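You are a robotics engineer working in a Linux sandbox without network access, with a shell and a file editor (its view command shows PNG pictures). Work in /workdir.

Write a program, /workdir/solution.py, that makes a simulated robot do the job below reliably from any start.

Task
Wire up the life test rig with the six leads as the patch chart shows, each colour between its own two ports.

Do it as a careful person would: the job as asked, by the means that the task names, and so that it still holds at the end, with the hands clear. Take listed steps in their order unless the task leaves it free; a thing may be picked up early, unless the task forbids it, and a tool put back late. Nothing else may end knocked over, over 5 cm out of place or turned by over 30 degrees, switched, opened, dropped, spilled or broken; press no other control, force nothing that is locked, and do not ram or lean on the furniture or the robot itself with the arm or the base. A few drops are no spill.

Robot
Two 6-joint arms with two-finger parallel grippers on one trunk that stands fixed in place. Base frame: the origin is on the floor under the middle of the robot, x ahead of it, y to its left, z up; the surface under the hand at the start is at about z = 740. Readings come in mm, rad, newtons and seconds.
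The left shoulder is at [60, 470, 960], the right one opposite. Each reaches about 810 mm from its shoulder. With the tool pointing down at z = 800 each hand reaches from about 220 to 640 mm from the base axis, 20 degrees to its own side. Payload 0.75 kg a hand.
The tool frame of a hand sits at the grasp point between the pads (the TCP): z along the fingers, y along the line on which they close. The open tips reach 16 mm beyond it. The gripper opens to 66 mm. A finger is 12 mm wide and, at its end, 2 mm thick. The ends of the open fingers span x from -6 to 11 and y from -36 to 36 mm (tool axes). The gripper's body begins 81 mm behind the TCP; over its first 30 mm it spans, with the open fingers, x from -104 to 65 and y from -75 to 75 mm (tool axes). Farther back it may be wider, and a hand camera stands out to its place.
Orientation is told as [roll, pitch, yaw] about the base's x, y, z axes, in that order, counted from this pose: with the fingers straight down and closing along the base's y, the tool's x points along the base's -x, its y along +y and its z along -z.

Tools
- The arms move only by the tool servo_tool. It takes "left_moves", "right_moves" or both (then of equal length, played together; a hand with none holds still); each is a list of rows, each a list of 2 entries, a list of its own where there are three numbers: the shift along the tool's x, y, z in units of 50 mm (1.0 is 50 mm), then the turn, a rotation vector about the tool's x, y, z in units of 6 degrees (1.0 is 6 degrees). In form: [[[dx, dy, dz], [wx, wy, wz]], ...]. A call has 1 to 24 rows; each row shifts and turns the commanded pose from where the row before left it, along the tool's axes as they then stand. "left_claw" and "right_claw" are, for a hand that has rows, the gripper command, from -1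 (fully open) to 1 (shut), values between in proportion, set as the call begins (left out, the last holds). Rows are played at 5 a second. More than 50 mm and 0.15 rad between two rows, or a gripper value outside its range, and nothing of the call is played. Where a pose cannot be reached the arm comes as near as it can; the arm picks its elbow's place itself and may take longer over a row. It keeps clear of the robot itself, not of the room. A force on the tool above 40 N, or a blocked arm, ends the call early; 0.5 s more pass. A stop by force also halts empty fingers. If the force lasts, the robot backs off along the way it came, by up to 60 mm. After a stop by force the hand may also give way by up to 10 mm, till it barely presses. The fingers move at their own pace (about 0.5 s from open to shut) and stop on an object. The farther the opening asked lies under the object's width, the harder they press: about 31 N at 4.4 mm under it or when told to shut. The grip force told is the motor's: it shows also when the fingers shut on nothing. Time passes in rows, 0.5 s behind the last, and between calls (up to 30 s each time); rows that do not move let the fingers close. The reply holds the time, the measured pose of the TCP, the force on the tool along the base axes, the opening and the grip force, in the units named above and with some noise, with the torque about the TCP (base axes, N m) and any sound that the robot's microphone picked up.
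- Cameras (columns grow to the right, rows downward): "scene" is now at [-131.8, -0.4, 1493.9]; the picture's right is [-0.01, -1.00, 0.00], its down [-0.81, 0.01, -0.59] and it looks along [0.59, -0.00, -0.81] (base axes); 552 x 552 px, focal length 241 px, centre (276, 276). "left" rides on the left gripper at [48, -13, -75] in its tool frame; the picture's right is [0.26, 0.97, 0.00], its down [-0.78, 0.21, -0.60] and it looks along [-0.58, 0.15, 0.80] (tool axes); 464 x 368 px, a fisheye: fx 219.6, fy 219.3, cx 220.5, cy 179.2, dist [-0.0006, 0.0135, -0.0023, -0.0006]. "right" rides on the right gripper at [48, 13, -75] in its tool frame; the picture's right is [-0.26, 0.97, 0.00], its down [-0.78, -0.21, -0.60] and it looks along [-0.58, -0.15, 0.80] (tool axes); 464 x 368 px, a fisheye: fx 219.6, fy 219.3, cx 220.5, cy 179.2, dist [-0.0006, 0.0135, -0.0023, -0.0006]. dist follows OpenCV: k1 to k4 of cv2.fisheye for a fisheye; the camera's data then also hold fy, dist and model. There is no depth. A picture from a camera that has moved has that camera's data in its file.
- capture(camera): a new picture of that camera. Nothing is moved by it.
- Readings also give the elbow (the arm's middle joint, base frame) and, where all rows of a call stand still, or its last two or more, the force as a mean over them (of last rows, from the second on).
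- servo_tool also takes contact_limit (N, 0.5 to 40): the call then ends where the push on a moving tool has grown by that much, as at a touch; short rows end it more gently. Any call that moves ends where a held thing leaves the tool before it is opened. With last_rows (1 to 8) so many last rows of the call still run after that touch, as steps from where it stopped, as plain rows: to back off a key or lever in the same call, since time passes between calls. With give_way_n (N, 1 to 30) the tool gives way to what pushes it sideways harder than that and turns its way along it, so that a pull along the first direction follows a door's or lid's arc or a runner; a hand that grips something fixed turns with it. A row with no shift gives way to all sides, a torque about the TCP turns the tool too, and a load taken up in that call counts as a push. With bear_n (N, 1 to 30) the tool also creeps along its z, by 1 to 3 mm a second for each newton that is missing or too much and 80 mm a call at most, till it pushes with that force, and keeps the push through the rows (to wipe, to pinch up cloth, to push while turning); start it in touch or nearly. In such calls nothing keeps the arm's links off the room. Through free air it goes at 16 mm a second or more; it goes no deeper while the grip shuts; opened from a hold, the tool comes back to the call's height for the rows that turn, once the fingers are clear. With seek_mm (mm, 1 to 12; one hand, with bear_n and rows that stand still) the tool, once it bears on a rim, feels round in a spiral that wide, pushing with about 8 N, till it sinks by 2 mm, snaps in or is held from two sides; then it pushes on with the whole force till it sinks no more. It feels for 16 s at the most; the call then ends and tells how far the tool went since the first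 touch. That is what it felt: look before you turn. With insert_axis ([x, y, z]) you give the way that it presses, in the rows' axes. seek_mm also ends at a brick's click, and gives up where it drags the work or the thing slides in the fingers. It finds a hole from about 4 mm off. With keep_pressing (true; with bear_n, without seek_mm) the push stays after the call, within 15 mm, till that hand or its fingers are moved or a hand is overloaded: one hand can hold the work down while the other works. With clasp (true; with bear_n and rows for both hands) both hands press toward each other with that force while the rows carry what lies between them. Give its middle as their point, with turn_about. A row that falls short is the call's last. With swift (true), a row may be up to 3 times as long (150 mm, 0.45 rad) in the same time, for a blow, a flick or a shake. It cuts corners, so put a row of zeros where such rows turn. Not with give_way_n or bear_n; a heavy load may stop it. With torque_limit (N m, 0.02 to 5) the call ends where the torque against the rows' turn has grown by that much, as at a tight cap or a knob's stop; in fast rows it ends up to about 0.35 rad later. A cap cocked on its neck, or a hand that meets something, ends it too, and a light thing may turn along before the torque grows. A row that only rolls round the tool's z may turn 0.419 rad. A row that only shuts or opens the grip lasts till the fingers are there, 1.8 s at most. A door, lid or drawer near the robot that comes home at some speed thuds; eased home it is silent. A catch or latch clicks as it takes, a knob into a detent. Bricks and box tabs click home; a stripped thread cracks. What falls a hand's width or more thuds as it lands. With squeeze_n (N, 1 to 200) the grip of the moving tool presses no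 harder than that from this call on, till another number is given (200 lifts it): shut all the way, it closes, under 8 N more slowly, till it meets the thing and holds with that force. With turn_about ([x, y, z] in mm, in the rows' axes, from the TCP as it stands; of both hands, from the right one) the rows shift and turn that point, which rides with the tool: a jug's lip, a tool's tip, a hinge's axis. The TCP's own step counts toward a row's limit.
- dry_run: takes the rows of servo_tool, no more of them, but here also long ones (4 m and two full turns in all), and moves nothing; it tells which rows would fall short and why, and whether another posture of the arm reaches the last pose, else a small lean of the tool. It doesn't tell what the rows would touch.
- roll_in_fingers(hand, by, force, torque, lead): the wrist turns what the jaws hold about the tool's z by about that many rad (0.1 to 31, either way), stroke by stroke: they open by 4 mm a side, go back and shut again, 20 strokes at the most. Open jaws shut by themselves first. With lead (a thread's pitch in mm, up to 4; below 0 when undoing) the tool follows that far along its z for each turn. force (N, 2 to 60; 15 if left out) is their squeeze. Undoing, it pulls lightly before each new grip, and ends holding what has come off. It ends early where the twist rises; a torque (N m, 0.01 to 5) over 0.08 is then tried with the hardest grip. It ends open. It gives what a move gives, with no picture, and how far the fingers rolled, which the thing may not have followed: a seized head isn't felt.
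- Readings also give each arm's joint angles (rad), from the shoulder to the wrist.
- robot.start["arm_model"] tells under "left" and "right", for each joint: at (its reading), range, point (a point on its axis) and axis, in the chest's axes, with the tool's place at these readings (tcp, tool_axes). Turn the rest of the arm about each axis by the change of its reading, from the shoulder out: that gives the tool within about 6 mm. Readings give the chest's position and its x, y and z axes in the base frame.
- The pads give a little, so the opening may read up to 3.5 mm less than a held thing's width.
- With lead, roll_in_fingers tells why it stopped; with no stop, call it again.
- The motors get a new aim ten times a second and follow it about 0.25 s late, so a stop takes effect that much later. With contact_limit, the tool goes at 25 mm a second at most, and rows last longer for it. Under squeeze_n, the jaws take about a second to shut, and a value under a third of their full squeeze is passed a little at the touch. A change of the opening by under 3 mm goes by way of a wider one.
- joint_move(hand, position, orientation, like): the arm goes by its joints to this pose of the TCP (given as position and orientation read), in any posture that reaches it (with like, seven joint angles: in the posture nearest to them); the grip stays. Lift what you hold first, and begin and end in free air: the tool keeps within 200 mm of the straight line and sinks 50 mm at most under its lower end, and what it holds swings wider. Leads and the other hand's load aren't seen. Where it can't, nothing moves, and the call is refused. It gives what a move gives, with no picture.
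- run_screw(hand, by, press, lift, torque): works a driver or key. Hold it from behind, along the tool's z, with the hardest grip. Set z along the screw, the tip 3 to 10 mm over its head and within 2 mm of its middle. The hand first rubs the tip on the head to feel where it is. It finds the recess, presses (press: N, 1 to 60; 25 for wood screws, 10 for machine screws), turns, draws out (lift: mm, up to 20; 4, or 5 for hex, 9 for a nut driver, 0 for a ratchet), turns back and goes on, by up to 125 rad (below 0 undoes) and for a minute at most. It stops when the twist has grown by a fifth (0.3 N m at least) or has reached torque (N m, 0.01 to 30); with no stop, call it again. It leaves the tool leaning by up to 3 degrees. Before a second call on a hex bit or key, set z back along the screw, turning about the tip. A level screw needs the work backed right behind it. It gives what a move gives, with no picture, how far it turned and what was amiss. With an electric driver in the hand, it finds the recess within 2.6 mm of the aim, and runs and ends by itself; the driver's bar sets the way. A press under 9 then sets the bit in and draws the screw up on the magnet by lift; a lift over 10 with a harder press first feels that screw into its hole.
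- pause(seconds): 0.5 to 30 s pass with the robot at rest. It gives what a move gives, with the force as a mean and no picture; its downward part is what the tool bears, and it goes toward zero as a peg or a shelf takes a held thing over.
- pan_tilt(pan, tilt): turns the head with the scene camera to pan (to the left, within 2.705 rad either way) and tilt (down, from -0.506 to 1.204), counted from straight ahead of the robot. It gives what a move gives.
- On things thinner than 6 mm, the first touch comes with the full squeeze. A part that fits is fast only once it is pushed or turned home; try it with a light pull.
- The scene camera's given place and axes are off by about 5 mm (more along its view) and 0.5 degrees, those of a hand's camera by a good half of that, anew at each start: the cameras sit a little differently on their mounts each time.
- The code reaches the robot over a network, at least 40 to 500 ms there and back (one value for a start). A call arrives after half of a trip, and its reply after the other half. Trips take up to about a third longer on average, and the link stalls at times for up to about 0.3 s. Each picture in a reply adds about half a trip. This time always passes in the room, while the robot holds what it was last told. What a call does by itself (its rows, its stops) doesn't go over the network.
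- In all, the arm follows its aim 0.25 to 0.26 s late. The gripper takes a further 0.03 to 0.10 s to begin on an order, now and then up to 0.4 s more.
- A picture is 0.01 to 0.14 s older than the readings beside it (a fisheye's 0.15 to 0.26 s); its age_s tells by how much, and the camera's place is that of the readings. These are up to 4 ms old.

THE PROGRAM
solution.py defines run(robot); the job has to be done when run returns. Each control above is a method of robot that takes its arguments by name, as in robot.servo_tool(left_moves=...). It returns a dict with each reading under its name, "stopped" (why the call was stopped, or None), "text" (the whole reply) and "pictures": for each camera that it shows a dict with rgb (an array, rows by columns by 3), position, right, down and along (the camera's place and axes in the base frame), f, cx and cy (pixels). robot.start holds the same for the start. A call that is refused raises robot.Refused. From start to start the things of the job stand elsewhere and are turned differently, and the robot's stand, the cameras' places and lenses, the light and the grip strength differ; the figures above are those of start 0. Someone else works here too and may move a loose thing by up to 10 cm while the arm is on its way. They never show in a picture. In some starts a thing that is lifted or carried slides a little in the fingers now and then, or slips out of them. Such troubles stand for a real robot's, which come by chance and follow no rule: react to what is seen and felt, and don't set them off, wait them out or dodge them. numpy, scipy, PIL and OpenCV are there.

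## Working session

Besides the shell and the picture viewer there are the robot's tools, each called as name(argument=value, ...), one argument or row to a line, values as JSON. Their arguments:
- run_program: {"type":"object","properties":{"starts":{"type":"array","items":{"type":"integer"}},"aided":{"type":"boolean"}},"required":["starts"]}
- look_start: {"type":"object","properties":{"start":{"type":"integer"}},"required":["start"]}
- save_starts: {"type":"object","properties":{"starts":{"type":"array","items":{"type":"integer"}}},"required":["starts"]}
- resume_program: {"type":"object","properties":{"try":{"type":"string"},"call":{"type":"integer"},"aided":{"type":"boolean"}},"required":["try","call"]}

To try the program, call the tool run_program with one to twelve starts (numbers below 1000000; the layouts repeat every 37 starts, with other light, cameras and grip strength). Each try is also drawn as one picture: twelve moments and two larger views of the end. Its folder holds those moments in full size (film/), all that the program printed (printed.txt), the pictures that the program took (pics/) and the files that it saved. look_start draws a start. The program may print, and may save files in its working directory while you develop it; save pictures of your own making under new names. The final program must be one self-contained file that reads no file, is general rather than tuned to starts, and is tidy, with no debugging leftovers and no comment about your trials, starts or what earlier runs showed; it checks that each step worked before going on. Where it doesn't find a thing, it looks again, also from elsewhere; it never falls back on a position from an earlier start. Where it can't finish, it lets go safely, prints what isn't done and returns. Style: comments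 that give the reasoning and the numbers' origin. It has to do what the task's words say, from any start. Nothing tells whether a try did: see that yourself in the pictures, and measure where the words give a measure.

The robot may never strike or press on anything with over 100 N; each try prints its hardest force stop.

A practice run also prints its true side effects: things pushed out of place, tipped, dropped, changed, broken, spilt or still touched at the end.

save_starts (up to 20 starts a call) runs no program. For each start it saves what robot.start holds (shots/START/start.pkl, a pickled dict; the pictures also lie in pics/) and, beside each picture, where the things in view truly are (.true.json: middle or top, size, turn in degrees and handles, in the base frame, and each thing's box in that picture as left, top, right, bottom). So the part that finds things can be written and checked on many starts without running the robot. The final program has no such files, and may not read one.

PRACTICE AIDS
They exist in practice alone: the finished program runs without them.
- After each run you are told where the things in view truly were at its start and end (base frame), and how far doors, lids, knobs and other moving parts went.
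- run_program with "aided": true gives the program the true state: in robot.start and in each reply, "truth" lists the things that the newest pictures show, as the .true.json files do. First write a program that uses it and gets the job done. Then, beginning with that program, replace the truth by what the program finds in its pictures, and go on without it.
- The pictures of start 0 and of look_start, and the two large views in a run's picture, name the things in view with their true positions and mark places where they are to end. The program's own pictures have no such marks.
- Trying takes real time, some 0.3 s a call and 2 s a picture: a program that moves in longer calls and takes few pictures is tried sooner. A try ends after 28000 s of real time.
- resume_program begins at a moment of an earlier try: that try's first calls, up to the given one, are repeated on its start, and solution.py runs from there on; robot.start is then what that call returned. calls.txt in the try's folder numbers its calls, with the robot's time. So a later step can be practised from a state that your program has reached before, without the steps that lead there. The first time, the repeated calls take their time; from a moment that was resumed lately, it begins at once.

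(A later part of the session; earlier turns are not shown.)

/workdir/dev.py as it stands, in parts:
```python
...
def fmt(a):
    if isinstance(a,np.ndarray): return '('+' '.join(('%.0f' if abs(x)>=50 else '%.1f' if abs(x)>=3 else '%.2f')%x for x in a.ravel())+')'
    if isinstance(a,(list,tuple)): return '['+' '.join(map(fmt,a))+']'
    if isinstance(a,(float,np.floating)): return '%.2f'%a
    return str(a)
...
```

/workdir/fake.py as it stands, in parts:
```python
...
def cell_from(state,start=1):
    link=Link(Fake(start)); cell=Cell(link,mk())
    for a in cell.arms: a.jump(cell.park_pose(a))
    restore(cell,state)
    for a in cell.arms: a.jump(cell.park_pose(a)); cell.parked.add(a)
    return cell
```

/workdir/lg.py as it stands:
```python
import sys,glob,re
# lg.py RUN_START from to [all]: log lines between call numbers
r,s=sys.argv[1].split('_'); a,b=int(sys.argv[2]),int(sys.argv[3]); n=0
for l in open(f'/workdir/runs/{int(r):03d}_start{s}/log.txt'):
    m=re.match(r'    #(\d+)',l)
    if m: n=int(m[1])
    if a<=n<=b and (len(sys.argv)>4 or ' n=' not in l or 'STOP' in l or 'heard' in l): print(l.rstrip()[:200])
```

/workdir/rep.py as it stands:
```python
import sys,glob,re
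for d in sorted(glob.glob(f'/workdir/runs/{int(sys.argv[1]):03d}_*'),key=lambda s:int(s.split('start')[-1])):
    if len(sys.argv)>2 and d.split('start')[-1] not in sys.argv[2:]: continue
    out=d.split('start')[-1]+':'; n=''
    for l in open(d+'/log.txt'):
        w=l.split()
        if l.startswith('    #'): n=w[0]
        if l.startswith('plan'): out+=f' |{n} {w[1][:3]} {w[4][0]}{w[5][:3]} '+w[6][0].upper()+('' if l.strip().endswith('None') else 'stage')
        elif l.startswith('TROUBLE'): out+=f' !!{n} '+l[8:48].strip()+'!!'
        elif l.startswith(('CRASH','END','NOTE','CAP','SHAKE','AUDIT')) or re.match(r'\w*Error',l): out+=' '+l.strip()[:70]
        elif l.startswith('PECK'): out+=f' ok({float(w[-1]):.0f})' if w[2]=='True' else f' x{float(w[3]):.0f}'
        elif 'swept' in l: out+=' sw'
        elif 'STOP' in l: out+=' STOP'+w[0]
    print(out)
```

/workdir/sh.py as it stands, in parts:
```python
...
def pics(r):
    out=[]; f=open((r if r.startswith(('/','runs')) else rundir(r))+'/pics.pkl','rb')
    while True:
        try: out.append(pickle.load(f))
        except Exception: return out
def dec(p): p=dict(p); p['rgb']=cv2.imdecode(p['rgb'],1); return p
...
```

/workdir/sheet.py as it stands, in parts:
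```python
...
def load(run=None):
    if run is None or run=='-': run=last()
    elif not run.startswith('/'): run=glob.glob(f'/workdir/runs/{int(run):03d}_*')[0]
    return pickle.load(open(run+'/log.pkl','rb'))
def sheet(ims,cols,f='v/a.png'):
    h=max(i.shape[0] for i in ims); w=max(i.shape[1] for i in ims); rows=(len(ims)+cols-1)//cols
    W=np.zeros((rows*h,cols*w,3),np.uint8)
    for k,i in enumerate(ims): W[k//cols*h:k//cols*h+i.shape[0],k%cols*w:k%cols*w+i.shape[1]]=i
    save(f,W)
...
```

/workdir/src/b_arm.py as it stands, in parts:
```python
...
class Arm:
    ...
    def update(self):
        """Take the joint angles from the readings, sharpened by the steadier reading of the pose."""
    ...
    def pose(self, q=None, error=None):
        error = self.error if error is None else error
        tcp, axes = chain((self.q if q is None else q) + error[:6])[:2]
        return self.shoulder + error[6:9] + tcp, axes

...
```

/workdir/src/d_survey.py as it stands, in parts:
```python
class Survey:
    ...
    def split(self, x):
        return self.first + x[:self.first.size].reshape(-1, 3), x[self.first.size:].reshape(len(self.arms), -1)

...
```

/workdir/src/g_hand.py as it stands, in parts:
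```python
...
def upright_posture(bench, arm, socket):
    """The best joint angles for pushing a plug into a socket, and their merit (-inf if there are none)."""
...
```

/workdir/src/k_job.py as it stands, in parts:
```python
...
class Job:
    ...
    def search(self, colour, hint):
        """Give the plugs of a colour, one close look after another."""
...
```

View /workdir/v/a.png

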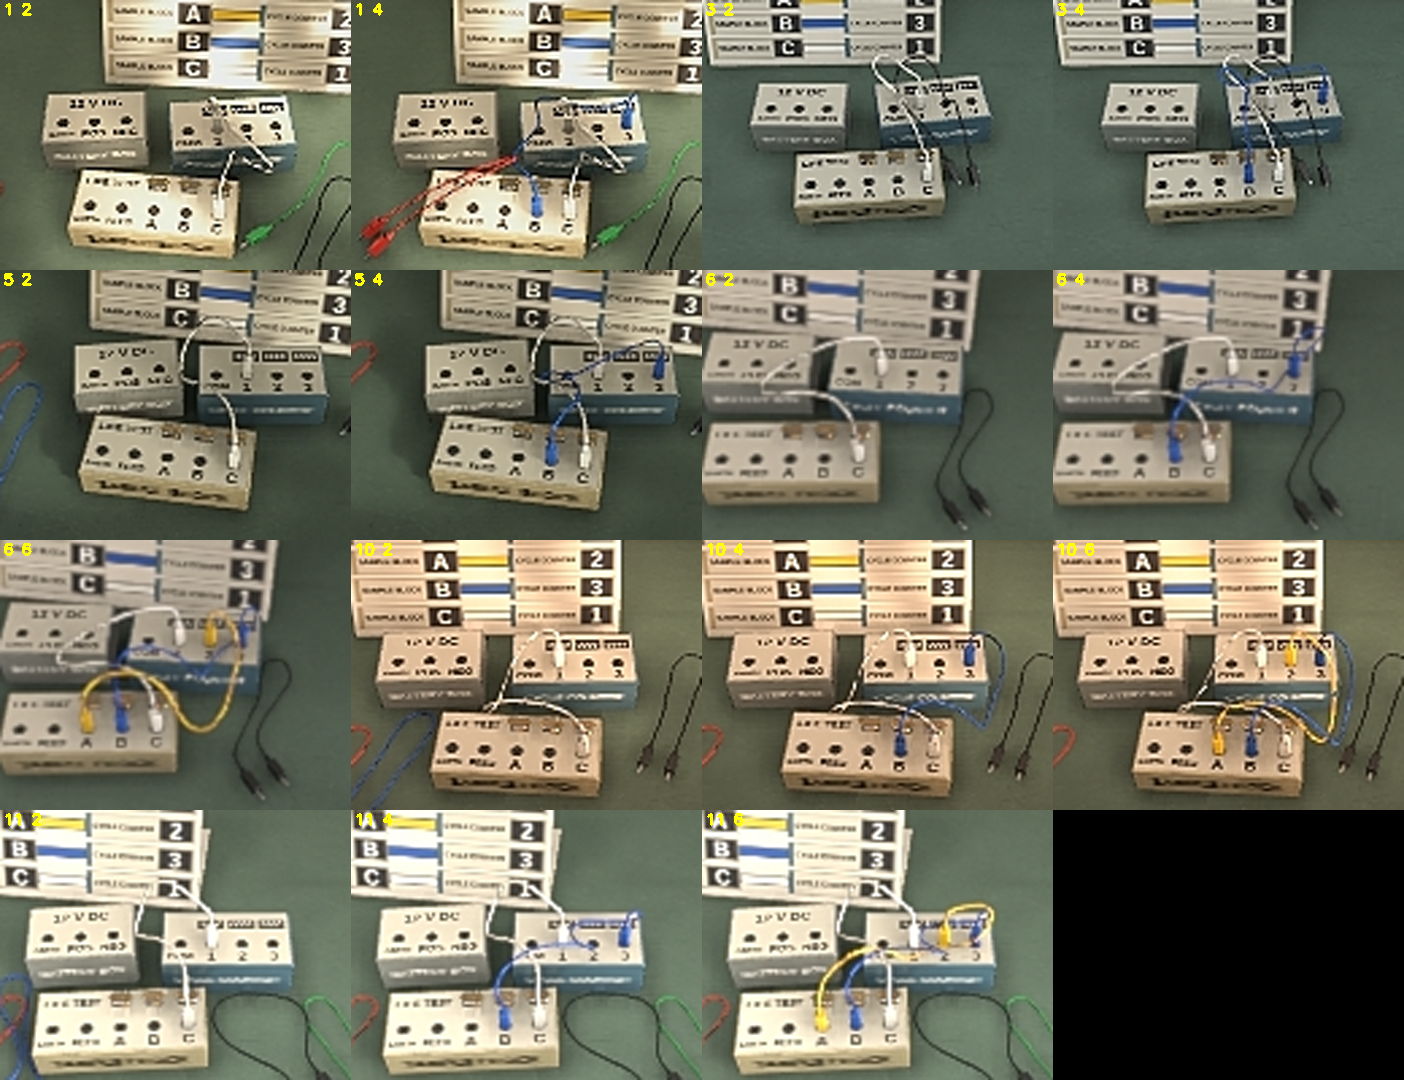

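```bash
cd /workdir; grep -l "seek" -r runs/*/calls.txt runs/*/*.py old 2>/dev/null | head -20; ls runs/026_start7; python - <<'E'
from sh import *
for r in ('26_7','26_11'):
    P=pics(r)
    for i in (3,5,6,10,11):
        t=[e for e in P[i]['truth'] if e['name']=='blue lead']
        print(r,i,P[i]['state']['left_position'],P[i]['state']['left_orientation'],t and {k:v for k,v in t[0].items() if k!='box'})
E
```

```text
runs/013_start0/solution.py
calls.txt
film
film.png
log.txt
pics
pics.pkl
printed.txt
solution.py
26_7 3 [241.9, 142.1, 1273.1] [0.045, -0.531, -1.091] {'name': 'blue lead', 'centre': [295.0, 61.0, 1118.0], 'corners': [[345.0, 29.0, 925.0], [247.0, 125.0, 1279.0], [247.0, 125.0, 1279.0], [345.0, 29.0, 925.0]], 'top_z': 1286.0}
26_7 5 [241.8, 142.2, 1273.9] [0.049, -0.534, -1.098] {'name': 'blue lead', 'centre': [277.0, 77.0, 1110.0], 'corners': [[303.0, 65.0, 910.0], [247.0, 125.0, 1280.0], [247.0, 125.0, 1280.0], [266.0, 63.0, 1105.0]], 'top_z': 1287.0}
26_7 6 [297.7, 263.8, 1259.9] [0.038, -0.504, -0.758] {'name': 'blue lead', 'centre': [321.0, 187.0, 1097.0], 'corners': [[311.0, 143.0, 900.0], [324.0, 236.0, 1271.0], [309.0, 250.0, 1265.0], [311.0, 143.0, 900.0]], 'top_z': 1273.0}
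26_7 10 [297.7, 263.8, 1259.9] [0.038, -0.504, -0.758] {'name': 'blue lead', 'centre': [324.0, 194.0, 1095.0], 'corners': [[318.0, 161.0, 900.0], [310.0, 250.0, 1265.0], [310.0, 250.0, 1265.0], [318.0, 160.0, 896.0]], 'top_z': 1272.0}
26_7 11 [365.7, -68.0, 906.6] [0.049, -0.494, -1.105] {'name': 'blue lead', 'centre': [390.0, 12.0, 811.0], 'corners': [[401.0, -99.0, 886.0], [372.0, 191.0, 754.0], [372.0, 191.0, 754.0], [388.0, -100.0, 917.0]], 'top_z': 918.0}
26_11 3 [270.9, 259.0, 1275.7] [-0.056, -0.553, -0.768] {'name': 'blue lead', 'centre': [354.0, 236.0, 1113.0], 'corners': [[390.0, 238.0, 926.0], [291.0, 244.0, 1276.0], [291.0, 244.0, 1276.0], [391.0, 235.0, 918.0]], 'top_z': 1284.0}
26_11 5 [271.0, 258.9, 1276.5] [-0.054, -0.555, -0.768] {'name': 'blue lead', 'centre': [336.0, 234.0, 1108.0], 'corners': [[353.0, 234.0, 909.0], [343.0, 250.0, 1102.0], [291.0, 244.0, 1277.0], [296.0, 239.0, 1282.0]], 'top_z': 1285.0}
26_11 6 [292.0, 254.0, 1264.6] [-0.068, -0.525, -0.722] {'name': 'blue lead', 'centre': [343.0, 232.0, 1093.0], 'corners': [[347.0, 226.0, 1205.0], [350.0, 248.0, 1090.0], [313.0, 240.0, 1265.0], [325.0, 231.0, 1272.0]], 'top_z': 1272.0}
26_11 10 [292.0, 254.0, 1264.6] [-0.068, -0.525, -0.722] {'name': 'blue lead', 'centre': [344.0, 232.0, 1093.0], 'corners': [[347.0, 226.0, 1205.0], [351.0, 248.0, 1090.0], [313.0, 240.0, 1265.0], [325.0, 231.0, 1272.0]], 'top_z': 1272.0}
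26_11 11 [365.4, -72.6, 910.5] [-0.075, -0.501, -0.995] {'name': 'blue lead', 'centre': [417.0, 6.0, 828.0], 'corners': [[387.0, 177.0, 791.0], [387.0, 177.0, 791.0], [384.0, -105.0, 914.0], [408.0, -106.0, 877.0]], 'top_z': 914.0}
```

```bash
cd /workdir; python rep.py 25 | cut -c1-900
```

```text
1: |#37 whi sC R ok(-1) |#65 whi c1 R ok(-1) |#93 blu sB L ok(-1) |#126 blu c3 Lstage |#144 blu c3 L x1 ok(-1) |#183 yel sA L ok(1) |#214 yel c2 L !!#217 the plug is gone!! |#222 yel c2 Lstage STOP#234 |#240 yel c2 L x2 x-1 x0 x-0 sw sw sw x2 x19 sw sw CAP END 5 t 620.50 cpu 65.99
2: |#37 whi c1 R ok(0) |#65 whi sC Rstage |#83 whi sC Rstage |#101 whi sC Rstage |#119 whi sC Rstage |#137 whi sC Rstage |#155 whi sC Rstage |#173 whi sC Rstage |#191 whi sC R x17 sw x15 sw x18 x18 x16 x15 x21 CAP END 1 t 621.90 cpu 81.92
3: |#36 whi c1 Rstage |#54 whi sC R ok(-1) |#84 whi c1 Rstage |#102 whi c1 R ok(0) |#133 blu sB L x1 x0 ok(-0) |#178 blu c3 Lstage |#199 blu c3 R ok(-0) |#231 yel sA L ok(0) |#262 yel c2 Lstage |#282 yel c2 R x32 STOP#338 x31 sw sw sw CAP END 5 t 620.20 cpu 68.37
4: |#37 whi sC R x1 ok(1) |#76 whi c1 R x2 x-0 x-0 x1 sw sw sw x0 x1 x1 x1 sw sw sw x1 x1 !!#188 the plug does not go in!! |#201 whi c1 R ok(1) |#239 blu sB Lstage |#257 blu sB L x2 x0 x2 x15 x13 x11 x11 x11 CAP END 2 t 620.40 cpu 61.55
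5: |#37 whi sC R x1 ok(1) |#75 whi c1 R ok(0) |#106 blu sB L ok(-1) |#138 blu c3 Lstage |#157 blu c3 R ok(0) |#187 yel sA L x1 ok(-1) |#226 yel c2 Lstage !!#234 something lies under the fingers!! |#239 yel c2 Lstage !!#242 the plug is gone!! |#247 yel c2 Lstage !!#258 the plug is gone!! SHAKE yellow lead in sample A STOP#265 STOP#267 !!#268 the plug does not come out!! STOP#269 STOP#270 STOP#271 !!#271 laying the plug slipped out of the finge!! |#277 bla cCOM R x1 ok(-0) |#316 bla bNEG Rstage |#335 bla bNEG Rstage CAP END 5 t 620.80 cpu 82.41
6: |#33 whi c1 Rstage |#51 whi sC R x0 ok(1) |#89 whi c1 R ok(0) |#122 blu sB L x0 ok(-0) |#159 blu c3 Lstage |#177 blu c3 L ok(-0) |#209 yel sA L ok(-0) |#246 yel c2 L ok(0) |#278 bla cCOM Rstage |#296 bla cCOM L ok(-0) STOP#325 STOP#326 STOP#327 !!#327 stopped in row 4 (left hand): the force!! STOP#328 STOP#329 STOP#330 !!#330 stopped in row 4 (left hand): the force!! STOP#331 |#336 bla bNEG Lstage !!#348 something lies under the fingers!! SHAKE black lead in counter COM !!#354 the seated plug was missed!! |#359 gre sEAR Rstage CAP END 7 t 625.50 cpu 73.89
7: |#37 whi sC R ok(0) |#68 whi c1 Rstage |#86 whi c1 R x1 ok(1) |#122 blu sB L x-0 x0 x-0 x0 sw sw sw x0 x0 x16 x16 x12 x12 !!#311 the plug does not go in!! !!#317 laying something lies under the fingers!! !!#323 laying something lies under the fingers!! |#329 blu sB L !!#336 something lies under the fingers!! |#341 blu sB L !!#344 the plug is gone!! |#349 blu sB L !!#356 something lies under the fingers!! |#361 yel sA L !!#375 something lies under the fingers!! |#381 yel sA L !!#395 something lies under the fingers!! CAP END 2 t 620.60 cpu 67.21
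8: |#37 whi sC Rstage |#55 whi sC R ok(-1) |#85 whi c1 Rstage |#103 whi c1 R ok(1) STOP#131 STOP#132 STOP#133 !!#133 stopped in row 4 (right hand): the force!! STOP#134 STOP#135 STOP#136 !!#136 stopped in row 4 (right hand): the force!! STOP#137 STOP#138 STOP#139 !!#139 stopped in row 4 (right hand): the force!! STOP#140 |#145 blu sB L x-1 x0 x0 x-0 sw sw sw x-0 x-0 x0 x-0 sw sw sw x-1 x0 !!#257 the plug does not go in!! |#270 yel sA L x-0 x0 x-0 x-0 sw sw sw x0 x-0 x-0 x-0 sw sw sw x-0 x-0 !!#380 the plug does not go in!! |#393 yel sA Lstage STOP#399 STOP#405 |#411 yel sA L CAP END 2 t 621.00 cpu 68.66
9: |#36 whi c1 Rstage |#59 whi c1 R ok(0) |#89 whi sC Rstage |#107 whi sC Rstage |#125 whi sC Rstage |#148 whi sC Rstage |#166 whi sC Rstage !!#169 the plug is gone!! |#185 whi sC Rstage !!#188 the plug is gone!! |#204 whi sC Rstage |#222 whi sC Rstage !!#225 the plug is gone!! SHAKE white lead in counter 1 STOP#231 !!#234 the plug does not come out!! STOP#235 |#247 blu sB L ok(-0) |#279 blu c3 Lstage |#297 blu c3 L ok(-1) |#331 yel sA L CAP END 2 t 622.90 cpu 115.78
10: |#37 whi sC R ok(-1) |#65 whi c1 Rstage |#83 whi c1 R ok(-1) |#113 blu sB L ok(-0) |#145 blu c3 Lstage |#163 blu c3 L ok(-0) |#195 yel sA L ok(1) |#226 yel c2 L ok(0) |#257 bla cCOM Rstage |#275 bla cCOM R x14 !!#311 the plug does not come out!! |#324 bla cCOM R x-1 x-0 x-0 x1 sw sw sw CAP END 6 t 620.70 cpu 74.21
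11: |#36 whi sC R ok(-1) |#66 whi c1 R ok(1) |#99 blu sB Lstage |#117 blu sB L ok(1) |#150 blu c3 Lstage |#168 blu c3 Lstage |#186 blu c3 L x1 ok(-1) |#225 yel sA L ok(1) |#256 yel c2 L x2 ok(1) |#295 bla cCOM R ok(-0) |#323 bla bNEG Rstage |#341 bla bNEG R !!#351 the fingers closed to 16.8 mm, not on a!! |#356 bla bNEG R !!#366 the fingers closed to 16.5 mm, not on a!! |#375 bla bNEG R !!#385 the fingers closed to 16.8 mm, not on a!! SHAKE black lead in counter COM STOP#391 STOP#393 !!#394 the plug does not come out!! CAP END 6 t 621.00 cpu 80.59
12: |#33 whi sC R x0 ok(1) |#72 whi c1 Rstage |#90 whi c1 R ok(0) |#123 blu sB Lstage |#141 blu sB L x1 x-1 x0 x2 sw sw STOP#197 sw x-8 sw sw sw x-9 sw sw sw x-10 x-9 x-6 x-8 !!#262 the plug does not go in!! |#275 blu sB L STOP#282 ok(1) |#307 blu c3 Rstage !!#311 the plug is gone!! |#317 blu c3 R !!#321 the plug is gone!! SHAKE blue lead in sample B |#343 blu sB L x-7 sw sw sw x-3 sw CAP END 2 t 620.60 cpu 66.18
```

```bash
cd /workdir; grep -n -B6 -A8 seek runs/013_start0/solution.py | head -60; tail -n 25 runs/013_start0/printed.txt | cut -c1-300; ls runs/013_start0
```

```text
2-from dev import *
3-def run(robot):
4-    link,L,R,B,tip,along,off=restore(robot,'/workdir/runs/012_start0/state.pkl'); say=link.say
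5-    port=B[0].port('A')
6-    try:
7-        say('tip',L.point(tip)+off-port)
8:        link.call('servo_tool',left_moves=[[[0,0,0],[0,0,0]]]*3,bear_n=10,seek_mm=6,insert_axis=list(along)); L.update()
9-        say('tip',L.point(tip)+off-port); link.capture('left')
10-        link.call('servo_tool',left_moves=[[[0,0,0],[0,0,0]]]*3); L.update(); say('tip',L.point(tip)+off-port)
11-        r=link.call('dry_run',left_moves=[[[0,0,0],[0,0,0]]]); say(r['text'])
12-        r=link.call('dry_run',left_moves=[[[0,0,10],[0,0,0]]]); say(r['text'])
13-        L.aim=L.q+LEAD[1]*[0,1,0,0,0,0]
14-        L.move(L.bring(L.q,tip,port+[0,0,60],along,-UP,[1,1,1,.1,1,1]),step=10); link.capture('left')
15-        q=L.q.copy(); L.q=q+[0.03,-0.05,0,0,0,0]; L.anchor(); say('after joint_move',(L.aim-L.q)*1000)
16-        L.play([L.aim]*3); say('still',(L.aim-L.q)*1000)
calls.txt
film
film.png
log.pkl
log.txt
pics
printed.txt
solution.py
```

```bash
cd /workdir; python lg.py 25_8 145 215 | cut -c1-170 | head -90
```

```text
    #145 pic 26 left inspect
inspect left (285 330 746) [[(288 332) 2.68 0.91] [(271 297) 2.68 0.91]]
plan blue lead in sample B left (271 297) 2.68 0.65 None
    #148 pic 27 left hover
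hover [[(0.47 1.25) 0.05 0.89]]
touch (-0.50 0.03 -0.55)
    #155 pic 28 left grip
grip (26.8 0.00 29.5) (25.7 1.38 28.6) (0.79 0.00 0.61) 4.39
insert (-1.26 0.67 1.70 1.27 0.91 -2.16)
    #159 pic 29 left blue
sight None goal (0.00 0.00 0.00) tip (25.4 0.29 28.4) 5.60 off (-0.19 -4.1 11.7)
  miss (-1.71 -0.72) 11.68
  miss (-1.01 -2.35) 11.91
  miss (-0.50 1.82) 8.91
  miss (0.04 0.90) 10.44
  entry (0.14 2.00 0.63)
  push 6.00 0 (0.32 2.08 0.53)
    #166 pic 30 left blue
sight None goal (0.00 0.00 0.00) tip (25.5 0.24 28.5) 6.04 off (0.49 2.06 0.27)
PECK 0 False -0.53 standing 14.59
  touch says 0.66
  miss (0.71 2.14) 0.16
  miss (-1.34 -1.28) 8.87
  miss (1.04 0.97) 8.65
  miss (0.84 -0.35) 8.97
  entry (0.78 1.21 0.08)
  push 6.00 0 (0.97 1.36 -0.03)
    #173 pic 31 left blue
sight None goal (0.00 0.00 0.00) tip (25.2 0.44 28.5) 5.62 off (0.98 1.43 0.33)
PECK 1 False 0.03 standing 14.84
  touch says 0.81
  miss (0.48 2.45) 0.20
  miss (-0.71 -0.97) 7.07
  miss (0.92 0.67) 7.17
  miss (0.70 0.04) 7.40
  entry (1.96 0.92 0.00)
  push 6.00 0 (2.23 0.92 -0.08)
    #180 pic 32 left blue
sight None goal (0.00 0.00 0.00) tip (24.9 0.26 28.7) 5.72 off (2.38 0.58 0.16)
PECK 2 False 0.08 standing 15.24
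  touch says 0.40
  miss (3.3 -0.29) 0.10
  miss (-0.92 -2.06) 7.90
  miss (0.71 0.72) 6.05
  miss (0.08 0.19) 9.74
  entry (0.80 2.88 0.31)
  push 6.00 0 (1.29 2.75 0.13)
    #187 pic 33 left blue
sight None goal (0.00 0.00 0.00) tip (25.1 0.45 29.0) 5.76 off (1.34 2.80 -0.13)
PECK 3 False -0.13 standing 14.61
  touch says -0.32
  miss (9.0 2.76) -0.08
  miss (-0.32 -1.15) 7.40
  entry (-7.8 1.11 0.31)
  swept (2.28 8.1 0.43)
  miss (8.3 7.4) 9.83
  miss (0.72 0.15) 10.86
  entry (2.41 9.5 0.13)
  swept (-4.7 5.2 0.03)
  miss (-6.3 -4.6) 12.45
  miss (0.56 -1.30) 14.13
  entry (-6.6 2.18 0.21)
  swept (5.6 -10.4 -0.05)
    #201 pic 34 left blue
sight None goal (0.00 0.00 0.00) tip (24.8 0.33 28.6) 5.12 off (9.9 -16.2 9.8)
  miss (8.6 -13.4) 9.79
  miss (0.59 -0.79) 7.08
  miss (0.44 1.02) 5.18
  miss (0.40 1.36) 8.44
  miss (0.06 1.16) 9.07
  entry (0.67 2.37 0.38)
  push 6.00 0 (0.99 2.24 0.31)
    #209 pic 35 left blue
sight None goal (0.00 0.00 0.00) tip (25.1 0.27 28.8) 5.28 off (1.09 2.25 -0.05)
PECK 4 False -0.31 standing 14.53
  touch says -0.13
  miss (1.05 2.24) -0.03
  miss (-2.34 -2.82) 8.95
  miss (1.64 0.66) 7.94
  miss (0.90 0.66) 7.10
  entry (1.16 1.81 0.23)
  push 6.00 0 (1.49 1.90 0.17)
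```

```bash
cd /workdir; cut -c1-700 runs/013_start0/log.txt | head -20; cat runs/013_start0/calls.txt | tail -8 | cut -c1-250
```

```text
tip [ 1.73 -0.7   3.51]
#1 [94.4] left n=3 {'bear_n': 10, 'seek_mm': 6} [442.5, -64.3, 812.6] F [-1.8, -0.1, 2.6] op 11.9 stopped in row 3 (left hand): it sank and bears again, or is held from two sides; the commanded pose is now the measured one ["left hand out of reach, approached as far as the arm can: row 3 (row 3: the arm can't take that pose from this posture; short by 0.0 mm and 0.0 rad)", 'the left tool went since the first touch: [-7.2, 4.0, -9.8]', 'stopped in row 3 (left hand): it sank and bears again, or is held from two sides; the commanded pose is now the measured one']
tip [-2.61  0.58 -9.11]
#2 pic 0 left 
#3 [95.7] left n=3  [442.5, -64.2, 812.7] F [-1.1, -1.3, 2.3] op 11.9  
tip [-2.68  0.64 -9.  ]
every row is in reach
left hand would fall short: row 1 (row 1: the arm can't take that pose from this posture; short by 444.0 mm and 0.0 rad; no clear posture reaches the last pose from here)
#6 [98.0] left n=12  [442.9, -59.1, 813.7] F [3.8, -4.6, -1.9] op 11.8 stopped in row 8 (left hand): the force on the tool passed its limit at 40 N (the readings are from after the stop); the commanded pose is now the measured one ['stopped in row 8 (left hand): the force on the tool passed its limit at 40 N (the readings are from after the stop); the commanded pose is now the measured one']
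#7 pic 1 left 
#8 [99.0] left n=0 {'hand': 'left'} [442.7, -59.3, 813.7] F [1.8, -13.9, -11.7] op 11.9  
after joint_move [ 30.12 -50.07   1.37  16.23  -3.32  -7.47]
#9 [100.2] left n=3  [442.8, -59.0, 813.8] F [10.9, -18.6, -12.1] op 11.9  
still [ 29.73 -49.36   0.41  17.14  -3.19  -8.68]
#10 [101.0] left n=1  [442.9, -58.9, 813.9] F [7.8, -17.2, -11.3] op 11.9  
J 0 aim 2 dq [ 0.2 -0.3  0.1  0.   0.2  0.1] lead 31.5
#11 [101.7] left n=1  [442.9, -58.9, 814.0] F [2.5, -13.1, -10.5] op 11.9  
J 0 aim 4 dq [  0.4  -0.5   0.3 -11.6   0.1  10. ] lead 33.3
#12 [102.5] left n=1  [443.0, -58.7, 814.1] F [6.6, -17.9, -10.9] op 11.9  
J 0 aim 6 dq [  0.7  -1.    0.6 -26.1   0.7  25.9] lead 35.0
115 141.7 s servo_tool
116 142.5 s servo_tool
117 143.3 s servo_tool
118 144.1 s servo_tool
119 144.8 s servo_tool
120 145.6 s servo_tool
121 146.4 s servo_tool
122 147.2 s servo_tool
```

```bash
cd /workdir; cat > st_peck.py <<'E'
import sys,glob,re,numpy as np
def vec(s): return np.array(list(map(float,s.split())))
R=[]
for run in sys.argv[1:]:
  for d in sorted(glob.glob(f'/workdir/runs/{int(run):03d}_*')):
    cur=None
    for l in open(d+'/log.txt'):
        if l.startswith('plan'): side=l.split()[6][0]; what=' '.join(l.split()[4:6]); n=0
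        if l.startswith('insert'): post=vec(re.search(r'\((.*)\)',l)[1])
        if l.startswith('  miss'): miss=vec(re.search(r'\((.*)\)',l)[1]); n+=1
        if l.startswith('  entry'): cur=dict(d=d[-10:],side=side,what=what,miss=miss,entry=vec(re.search(r'\((.*)\)',l)[1]),push=[],n=n,post=post); n=0
        if l.startswith('  push') and cur: cur['push'].append(vec(re.search(r'\((.*)\)',l)[1]))
        if l.startswith('PECK'):
            w=l.split(); cur.update(k=int(w[1]),ok=w[2]=='True',depth=float(w[3]),stand=float(w[-1])); R.append(cur)
        if l.startswith('  touch says'): R[-1]['says']=float(l.split()[-1])
if __name__=='__main__':
  np.set_printoptions(precision=1,suppress=True,linewidth=200,sign=' ')
  for r in R:
    if r['k']==0: print(r['d'],r['side'],r['what'][:9].ljust(9),r['n'],r['miss'],r['entry'],'ok' if r['ok'] else 'XX',' '.join('%.0f'%-p[2] for p in r['push']),'| st %.1f'%r['stand'],r.get('says',''))
  for s in 'lr':
    D=np.array([r['entry'][:2]-r['miss'] for r in R if r['side']==s and r['entry'][2]>-1.5]); print(s,len(D),np.median(D,0),D.std(0))
E
python st_peck.py 25
```

```text
Traceback (most recent call last):
  File "/workdir/st_peck.py", line 12, in <module>
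    if l.startswith('  push') and cur: cur['push'].append(vec(re.search(r'\((.*)\)',l)[1]))
                                                          ~~~^^^^^^^^^^^^^^^^^^^^^^^^^^^^^
  File "/workdir/st_peck.py", line 2, in vec
    def vec(s): return np.array(list(map(float,s.split())))
                                ~~~~^^^^^^^^^^^^^^^^^^^^^^
ValueError: could not convert string to float: '-30.6)'
```

```bash
cd /workdir; sed -i 's/\\((\.\*)\\)/\\((.*?)\\)/g' st_peck.py; python st_peck.py 25
```

```text
025_start1 r sample C  1 [-0.  -0.3] [-1.7  1.  -3.8] ok 10 14 14 | st -1.3 
025_start1 r counter 1 2 [-0.4 -0.4] [-1.3  0.5 -6.8] ok 13 14 | st -1.0 
025_start1 l sample B  6 [ 0.3 -0.8] [ 1.4  0.6 -3.1] ok 9 14 14 | st -0.5 
025_start1 l counter 3 4 [-0.2  1. ] [-0.2  1.6 -0.5] XX 1 | st 13.5 -1.6
025_start1 l sample A  2 [-0.7  0.1] [-0.2  0.5 -0.2] ok 5 8 13 13 | st 1.1 
025_start1 l counter 2 5 [-0.3  0.6] [-0.1  1.9 -0.3] XX 2 | st 12.2 -4.55
25_start10 r sample C  1 [-0.5  0.1] [-0.6  0.3 -2.5] ok 9 14 15 | st -1.2 
25_start10 r counter 1 3 [-0.1  0.3] [-0.7  0.1 -2.8] ok 9 14 15 | st -1.0 
25_start10 l sample B  4 [-0.2 -1.1] [ 0.1  1.  -0.9] ok 3 9 14 15 | st -0.0 
25_start10 l counter 3 4 [ 0.  -1.1] [ 0.1  0.3 -1. ] ok 5 10 14 14 | st -0.2 
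25_start10 l sample A  3 [-0.3  0.3] [ 1.   2.5 -0.7] ok 4 9 13 14 | st 1.0 
25_start10 l counter 2 4 [ 0.1 -0.4] [ 0.8  1.1 -1.8] ok 8 14 15 | st 0.4 
25_start10 r counter C 5 [ 1.  -0.1] [-0.3  1.1 -3. ] XX 8 11 12 12 12 12 13 14 14 14 | st 3.2 
25_start10 r counter C 6 [ 0.2  0.9] [-0.6  0.6  1.4] XX -1 | st 15.2 3.57
25_start11 r sample C  4 [-0.2  0.8] [-0.4 -0.1 -2.5] ok 8 14 14 | st -1.0 
25_start11 r counter 1 6 [-0.6  0.2] [-1.  -1.  -2.1] ok 8 14 15 | st 0.5 
25_start11 l sample B  5 [-0.   0.2] [ 0.7  1.8 -1.2] ok 6 10 14 14 | st 0.9 
25_start11 l counter 3 5 [-0.7  0.7] [-0.9  1.2 -0.7] XX 1 | st 12.7 -3.61
25_start11 l sample A  2 [-0.3  0.5] [-0.3  1.3 -0.5] ok 5 9 14 14 | st 0.8 
25_start11 l counter 2 4 [-0.   0.3] [-0.3  0.8 -0.7] XX 2 | st 9.5 -11.73
25_start11 r counter C 1 [-0.2 -0.3] [ 0.4 -0.6 -3.3] ok 9 15 15 | st -0.3 
25_start12 r sample C  3 [-0.6 -0.3] [-1.4 -1.2 -0.1] XX 0 | st 12.3 -2.7
25_start12 r counter 1 5 [ 0.7  0.2] [-0.3  0.4 -1.3] ok 4 8 14 14 | st 0.4 
25_start12 l sample B  4 [-0.2 -0.6] [-0.2  0.4 -0.7] XX 1 | st 12.2 -4.24
25_start12 l sample B  4 [-0.2 -0.5] [-0.5 -0.1  0.8] ok 4 6 12 12 | st 1.1 
25_start12 l sample B  3 [ 0.5  0.3] [ 2.1 -1.3  7.6] XX -8 | st 24.0 29.28
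025_start2 r counter 1 2 [ 0.6 -0.6] [-0.7 -0.3 -2.4] ok 9 14 14 | st 0.4 
025_start2 r sample C  1 [ 0.3 -0.6] [ 0.4 -2.2 -3.5] XX 4 4 4 5 8 12 16 17 17 17 17 17 17 | st 1.0 
025_start3 r sample C  3 [ 0.1 -0.2] [-0.7 -0.9 -0.9] ok 7 13 14 | st -0.8 
025_start3 r counter 1 3 [-0.4 -0.6] [-1.5 -0.5 -1.9] ok 7 10 14 14 | st 0.3 
025_start3 l sample B  4 [ 0.1  0.8] [-0.3  1.4 -0.7] XX 1 | st 13.3 -1.55
025_start3 r counter 3 5 [-0.3 -1. ] [-0.9 -0.7 -0.8] ok 7 14 15 | st -0.5 
025_start3 l sample A  3 [-0.4 -0.3] [ 0.8  2.2 -0.6] ok 3 10 14 15 | st 0.4 
025_start3 r counter 2 3 [-0.5 -0.2] [-3.4 -1.  -8.5] XX 11 11 11 13 14 15 18 21 23 25 30 31 31 32 | st -6.6 
025_start4 r sample C  4 [-0.1  0.4] [-1.  -1.4 -0.6] XX 1 | st 12.7 -2.31
025_start4 r counter 1 3 [ 0.3 -0.1] [-0.6 -1.4 -1.1] XX 2 | st 11.9 -6.27
025_start4 r counter 1 3 [ 0.1 -0.3] [-3.4 -2.7 -4.8] ok 7 7 9 9 10 10 10 11 12 16 17 | st 1.1 
025_start4 l sample B  2 [ 0.6  0.2] [ 0.6  0.9 -1.5] XX 2 | st 12.2 -5.44
025_start5 r sample C  3 [-0.9 -0.4] [-0.3 -1.6 -0.2] XX 1 | st 13.4 -0.86
025_start5 r counter 1 3 [ 0.2  0.6] [ 0.1 -0.6 -1.4] ok 8 11 14 14 | st 0.3 
025_start5 l sample B  5 [ 0.1 -1.1] [-0.6  0.4 -0.4] ok 6 14 14 | st -0.7 
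025_start5 r counter 3 3 [ 0.4 -0.2] [ 0.1 -0.1 -1.1] ok 7 13 14 | st 0.2 
025_start5 l sample A  4 [ 0.1 -0.1] [ 0.2  1.3 -0.2] XX 1 | st 14.1 -0.28
025_start5 r counter C 3 [ 0.4 -0.4] [-0.2  0.2 -0.5] XX 1 | st 12.8 -4.1
025_start6 r sample C  3 [-0.4 -0.4] [-0.7 -0.8  0.1] XX 0 | st 13.5 -0.56
025_start6 r counter 1 5 [ 0.  -0.1] [-0.4  0.4 -1.1] ok 4 9 14 14 | st 0.1 
025_start6 l sample B  3 [-0.4 -0. ] [-0.3  0.9 -0.1] XX 0 | st 13.9 -0.77
025_start6 l counter 3 4 [-0.1  0.7] [-0.4  1.9 -0.7] ok 4 9 14 15 | st -0.2 
025_start6 l sample A  6 [-0.3 -1.8] [ 0.1  0.6 -0.3] ok 3 8 11 14 15 | st -0.4 
025_start6 l counter 2 5 [-0.7 -0.2] [-0.1  0.2 -2. ] ok 7 13 13 | st 0.5 
025_start6 l counter C 4 [ 0.2  1. ] [ 0.4  1.9 -1. ] ok 7 14 14 | st -0.0 
025_start7 r sample C  2 [-0.6  0.1] [-0.6 -0.9 -1. ] ok 7 12 14 14 | st 0.4 
025_start7 r counter 1 2 [-0.7 -0.2] [-1.  -0.3 -0.3] XX 1 | st 12.7 -2.18
025_start7 l sample B  3 [-0.4  0.9] [ 0.2  1.9  0.5] XX -0 | st 13.9 -0.81
025_start8 r sample C  3 [ 0.6  0.2] [ 0.8 -1.5 -0.2] ok 5 12 14 | st -1.1 
025_start8 r counter 1 4 [-0.6 -0.8] [-1.4 -1.1 -0.6] ok 3 8 14 14 | st 0.7 
025_start8 l sample B  4 [ 0.   0.9] [ 0.1  2.   0.6] XX -1 | st 14.6 0.66
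025_start8 l sample A  3 [-0.8 -0.1] [ 0.1  1.9  0.1] XX -0 | st 14.6 0.28
025_start9 r counter 1 2 [-0.1  0. ] [-0.6 -0.7 -0.4] ok 4 9 14 14 | st 0.1 
025_start9 l sample B  4 [ 0.3 -0.5] [-0.1  1.1 -0.7] ok 4 9 14 14 | st -0.4 
025_start9 l counter 3 6 [ 0.9 -1. ] [ 0.1  0.6 -5. ] ok 10 12 13 14 | st -0.7 
l 70 [ 0.5  0.9] [ 0.7  1.2]
r 34 [-0.5 -0.4] [ 0.6  0.8]
```

```bash
cd /workdir; grep -h -o "STOP.*" runs/0{1,2}*/log.txt | sed 's/row [0-9]*//' | cut -c1-100 | sort | uniq -c | sort -rn | head; grep -c "^touch" runs/02[0-6]*/log.txt | awk -F: '{s+=$2} END{print s}'; grep -n "slip\|thud" runs/0{1,2}*/log.txt | cut -c1-220 | head -20; python lg.py 25_7 255 275 all | cut -c1-150 | head -50
```

```text
     18 STOP stopped in  (right hand): the force on the tool passed its limit at 40 N (the readings are from
     13 STOP stopped in  (left hand): the force on the tool passed its limit at 40 N (the readings are from 
      2 STOP stopped in  (left hand): the held thing left the tool; the commanded pose is now the measured o
      1 STOP stopped in  (left hand): the force on the tool passed its limit at 49 N (the readings are from 
      1 STOP stopped in  (left hand): the force on the tool passed its limit at 46 N (the readings are from 
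326
runs/022_start12/log.txt:336:    #256 [383.0] r n=24 (307 -434 1006) F (9.0 3.0 4.0) op 26.90  [heard: thud]
runs/022_start9/log.txt:716:    #462 [703.9] r n=24 (281 -497 1025) F (7.0 0.00 -1.00) op 27.00  [heard: thud]
runs/025_start5/log.txt:440:TROUBLE laying the plug slipped out of the fingers
runs/025_start8/log.txt:221:    #141 [235.6] r n=15 (286 -501 1019) F (2.00 0.00 -7.0) op 22.00  [heard: thud]
    #255 pic 40 left blue
sight 9 goal (0.17 0.07 -0.10) tip (26.5 -0.93 21.0) 3.94 off (40.9 22.2 15.4)
  miss (47.4 24.3) 15.39
    #256 [387.3] l n=6 (324 -70 836) F (2.00 -3.0 -0.00) op 12.10
  miss (17.5 8.6) 13.08
    #257 [389.1] l n=6 (312 -74 834) F (-1.00 -6.0 0.00) op 12.00
  miss (6.6 3.7) 11.60
    #258 [390.9] l n=6 (308 -74 833) F (0.00 -8.0 -0.00) op 12.00
  miss (2.41 2.57) 10.41
    #259 [392.7] l n=6 (307 -77 835) F (-1.00 2.00 1.00) op 12.00
  miss (1.07 0.20) 11.99
    #260 [394.2] l n=5 (307 -73 818) F (0.00 0.00 3.0) op 12.00
  entry (-6.3 3.9 -4.5)
    #261 [395.3] l n=2 (308 -76 835) F (2.00 -13.0 -5.0) op 12.00
  miss (-8.6 -4.4) 12.78
    #262 [397.1] l n=6 (317 -74 836) F (1.00 -6.0 -0.00) op 12.00
  miss (0.62 -1.07) 13.80
    #263 [398.7] l n=5 (317 -68 818) F (-1.00 7.0 5.0) op 12.00
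  entry (3.5 9.4 -5.1)
    #264 [399.6] l n=2 (318 -72 833) F (2.00 -8.0 -7.0) op 12.00
  miss (11.2 4.9) 10.60
    #265 [401.4] l n=6 (307 -76 835) F (1.00 -7.0 0.00) op 12.00
  miss (0.60 0.20) 11.99
    #266 [403.0] l n=5 (308 -70 818) F (-3.0 7.0 5.0) op 12.00
  entry (-5.7 6.1 -4.5)
    #267 [403.9] l n=2 (308 -74 834) F (1.00 -5.0 -8.0) op 12.00
    #268 [404.7] l n=1 (308 -74 834) F (2.00 -4.0 -7.0) op 12.00
    #269 pic 41 left blue
sight 10 goal (0.36 0.04 -0.02) tip (23.2 -0.60 18.5) 4.11 off (-5.1 1.48 15.3)
  miss (-6.2 5.6) 15.35
    #270 [406.9] l n=6 (314 -81 832) F (2.00 -7.0 1.00) op 12.00
  miss (1.32 -1.69) 13.50
    #271 [408.7] l n=6 (312 -77 826) F (1.00 -10.0 -1.00) op 12.00
  miss (-0.73 1.22) 7.84
    #272 [410.5] l n=6 (313 -78 828) F (1.00 -8.0 0.00) op 12.00
  miss (-0.23 0.38) 9.12
    #273 [412.0] l n=5 (313 -73 812) F (-1.00 6.0 3.0) op 12.00
  entry (-0.45 3.6 -6.2)
    #274 [413.0] l n=2 (311 -70 806) F (2.00 0.00 9.0) op 12.10
  push 6.00 0 (-2.09 5.7 -12.3)
    #275 [414.0] l n=2 (311 -70 806) F (-0.00 -3.0 15.0) op 12.00
  push 9.00 0 (-1.84 5.6 -12.4)
```

```bash
cd /workdir; grep -n -B3 "left the tool" runs/0*/log.txt | cut -c1-170; python - <<'E'
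from sh import *
from dev import *
ims=[]
for s in (1,12,7):
    p=dec([p for p in pics(f'25_{s}') if p['cam']=='scene'][0]); ims.append(p['rgb'][100:420,20:532].copy())
    if s==1: print([ (e['name'],e.get('centre') or e.get('top') ) for e in p['truth']])
sheet(ims,3)
E
cat src/f_chart.py | head -30
```

```text
runs/025_start12/log.txt-494-    #279 [428.7] l n=2 (343 350 780) F (-8.0 -0.00 4.0) op 26.60  
runs/025_start12/log.txt-495-    #280 [429.5] l n=1 (346 350 766) F (-8.0 2.00 6.0) op 26.60  
runs/025_start12/log.txt-496-    #281 [430.8] l n=3 (347 350 757) F (-11.0 6.0 20.0) op 27.50  
runs/025_start12/log.txt:497:    #282 [432.1] l n=1 (348 348 758) F (1.00 -0.00 -1.00) op 26.70 STOP stopped in row 1 (left hand): the held thing left the tool; the comma
--
runs/025_start5/log.txt-436-travel stopped stopped in row 4 (left hand): the force on the tool passed its limit at 40 N (the readings are from after the stop); the comman
runs/025_start5/log.txt-437-    #270 [488.9] l n=24 (382 52 824) F (1.00 -5.0 -2.00) op 12.10 STOP stopped in row 4 (left hand): the force on the tool passed its limit at
runs/025_start5/log.txt-438-travel stopped stopped in row 4 (left hand): the force on the tool passed its limit at 40 N (the readings are from after the stop); the comman
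runs/025_start5/log.txt:439:    #271 [490.5] l n=24 (381 52 876) F (1.00 -2.00 4.0) op 0.00 STOP stopped in row 5 (left hand): the held thing left the tool; the commanded
[('red lead', [366.0, 350.0, 743.0]), ('red plug', [262.0, 426.0, 746.0]), ('red plug', [246.0, 391.0, 746.0]), ('green lead', [485.0, -427.0, 743.0]), ('green plug', [390.0, -340.0, 747.0]), ('green plug', [369.0, -372.0, 746.0]), ('black lead', [375.0, -151.0, 743.0]), ('black plug', [251.0, -111.0, 746.0]), ('black plug', [250.0, -149.0, 746.0]), ('yellow lead', [506.0, 536.0, 743.0]), ('yellow plug', [378.0, 530.0, 746.0]), ('yellow plug', [385.0, 493.0, 746.0]), ('blue lead', [375.0, 372.0, 744.0]), ('blue plug', [263.0, 310.0, 747.0]), ('blue plug', [288.0, 279.0, 746.0]), ('white lead', [374.0, -316.0, 743.0])]
# ---------------------------------------------------------------------------
# The patch chart: an A3 sheet that leans back by 30 degrees. On it, u runs to
# the left from the middle and v up from the lower edge. Each row holds a bar in
# the lead's colour and, for each end, a stripe in the box's colour and a dark
# label with the port's name.
# ---------------------------------------------------------------------------
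SHEET, LEAN = np.array([420.0, 297.0]), rad(30)
ROWS = 242.0 - 43 * np.arange(6)
LABELS, LABEL_SIZE, STRIPES = (66.0, -176.0), np.array([50.0, 31.0]), (200.0, -42.0)
# log(red, green, blue) of the bars against the paper.
BARS = {"red": (-0.3, -1.2, -1.2), "green": (-1.0, -0.4, -0.85), "blue": (-1.1, -0.75, -0.25),
        "yellow": (0.0, -0.1, -0.75), "black": (-1.5, -1.5, -1.5), "white": (0.05, 0.05, 0.05)}
# How much a box's stripe darkens the paper's red and blue.
STRIPE_SHADE = {"battery": (-0.3, -0.3), "sample": (-0.1, -0.25), "counter": (-0.75, -0.5)}


def sheet_grid(centre, half, step):
    """Places (u, v) of a rectangle on the sheet, laid out as one reads it."""
    return np.stack(np.meshgrid(*[c + np.arange(h, -h - 1e-6, -step) for c, h in zip(centre, half)]), -1)


def on_sheet(pose, places):
    axes = rot_z(pose[2]) @ rot_y(LEAN)
    return places @ axes[:, 1:].T + [pose[0], pose[1], TABLE]


def chart_pattern(view, step=5.0):
    """The picture and the sheet's layout, both with even light taken out, and the layout's places."""
    grey = np.log(view.grey() + 10)
    places = sheet_grid((0, 160), (230, 155), step)
```

View /workdir/v/a.png

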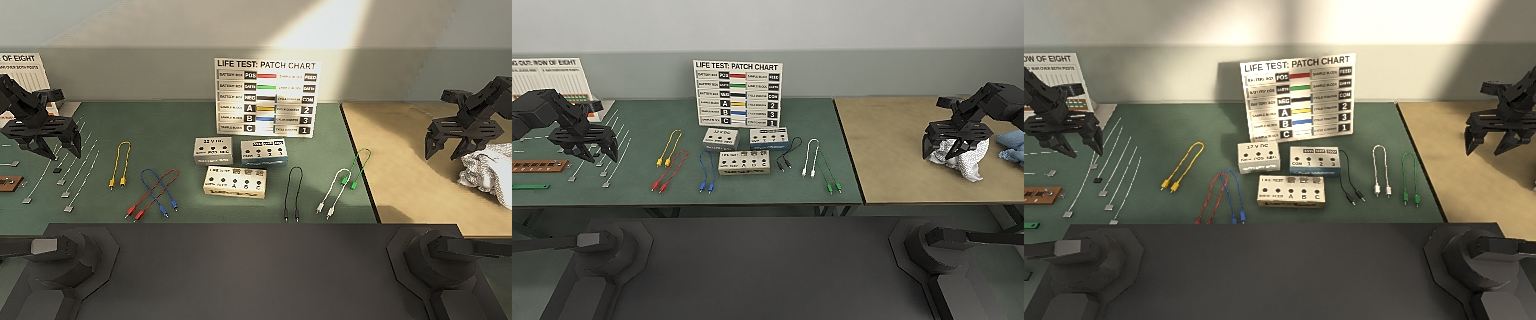

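```bash
cd /workdir; cat > t_reach2.py <<'E'
from fake import *
import glob
def state(s): return sorted(glob.glob(f'/workdir/runs/025_start{s}/state*.pkl'),key=lambda s:int(s.split('state')[-1][:-4]))[0]
if __name__=='__main__':
  for s in range(1,13):
    cell=cell_from(state(s),s); out=f'{s:2d} fr {cell.front:.0f} S{fmt(cell.bench.boxes[0].pose[:2])} '
    for k in cell.bench.sockets:
        r=[upright_posture(cell.bench,a,k) for a in cell.arms]
        out+=f' {k.box.name[0]}{k.name[:2]}:'+'/'.join('--' if q is None else '%d'%(m*10) for q,m in r)
    print(out)
E
python t_reach2.py; python -c "
import pickle;b=pickle.load(open('/workdir/boxes.pkl','rb'));print(type(b),len(b));print(list(b.items())[0] if isinstance(b,dict) else b[0])"; ls shots
```

```text
 1 fr 220 S(379 69)  sEA:97/91 sFE:98/97 sA:98/98 sB:99/99 sC:99/99 bEA:98/-- bPO:98/-- bNE:98/78 cCO:99/99 c1:98/99 c2:95/99 c3:85/98
 2 fr 202 S(363 75)  sEA:97/92 sFE:98/97 sA:98/98 sB:98/99 sC:99/99 bEA:97/-- bPO:98/-- bNE:98/85 cCO:99/98 c1:99/99 c2:98/99 c3:89/99
 3 fr 240 S(424 57)  sEA:98/91 sFE:98/98 sA:99/99 sB:99/99 sC:99/99 bEA:97/-- bPO:98/-- bNE:98/-- cCO:98/96 c1:93/99 c2:82/99 c3:--/98
 4 fr 215 S(366 40.3)  sEA:98/96 sFE:98/98 sA:98/99 sB:99/99 sC:99/99 bEA:98/-- bPO:99/84 bNE:99/93 cCO:98/99 c1:96/99 c2:86/98 c3:--/98
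 5 fr 243 S(424 49.7)  sEA:97/89 sFE:98/96 sA:98/98 sB:99/99 sC:99/99 bEA:98/-- bPO:99/-- bNE:99/84 cCO:97/98 c1:87/99 c2:75/99 c3:--/98
 6 fr 232 S(420 151)  sEA:97/-- sFE:97/-- sA:98/88 sB:98/97 sC:98/98 bEA:97/-- bPO:97/-- bNE:98/-- cCO:98/80 c1:99/92 c2:98/98 c3:91/99
 7 fr 182 S(331 -31.6)  sEA:98/99 sFE:99/99 sA:99/99 sB:99/99 sC:98/99 bEA:98/87 bPO:99/96 bNE:99/99 cCO:98/99 c1:96/99 c2:87/98 c3:--/98
 8 fr 210 S(370 79)  sEA:97/88 sFE:98/96 sA:98/98 sB:99/99 sC:99/99 bEA:97/-- bPO:97/-- bNE:98/-- cCO:99/99 c1:98/99 c2:96/99 c3:86/98
 9 fr 242 S(389 110)  sEA:97/77 sFE:98/91 sA:98/97 sB:99/99 sC:99/99 bEA:97/-- bPO:97/-- bNE:98/-- cCO:99/97 c1:99/99 c2:98/99 c3:90/99
10 fr 222 S(380 54)  sEA:98/94 sFE:98/97 sA:98/99 sB:99/99 sC:99/99 bEA:97/-- bPO:98/-- bNE:98/-- cCO:99/98 c1:99/99 c2:97/99 c3:88/99
11 fr 228 S(373 112)  sEA:98/80 sFE:98/93 sA:99/98 sB:99/99 sC:99/99 bEA:98/-- bPO:98/-- bNE:99/75 cCO:99/98 c1:99/99 c2:98/99 c3:91/98
12 fr 284 S(474 110)  sEA:97/-- sFE:98/-- sA:98/90 sB:99/98 sC:99/99 bEA:96/-- bPO:97/-- bNE:97/-- cCO:99/-- c1:93/85 c2:84/93 c3:--/99
<class 'dict'> 12
(1, [array([ 3.75e+02,  7.50e+01, -9.00e-02]), array([5.2e+02, 1.7e+02, 6.0e-02]), array([ 5.05e+02, -2.75e+01,  9.00e-02])])
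0
1
10
11
12
13
14
15
16
17
18
19
2
20
21
22
23
24
3
4
5
6
7
8
9
```

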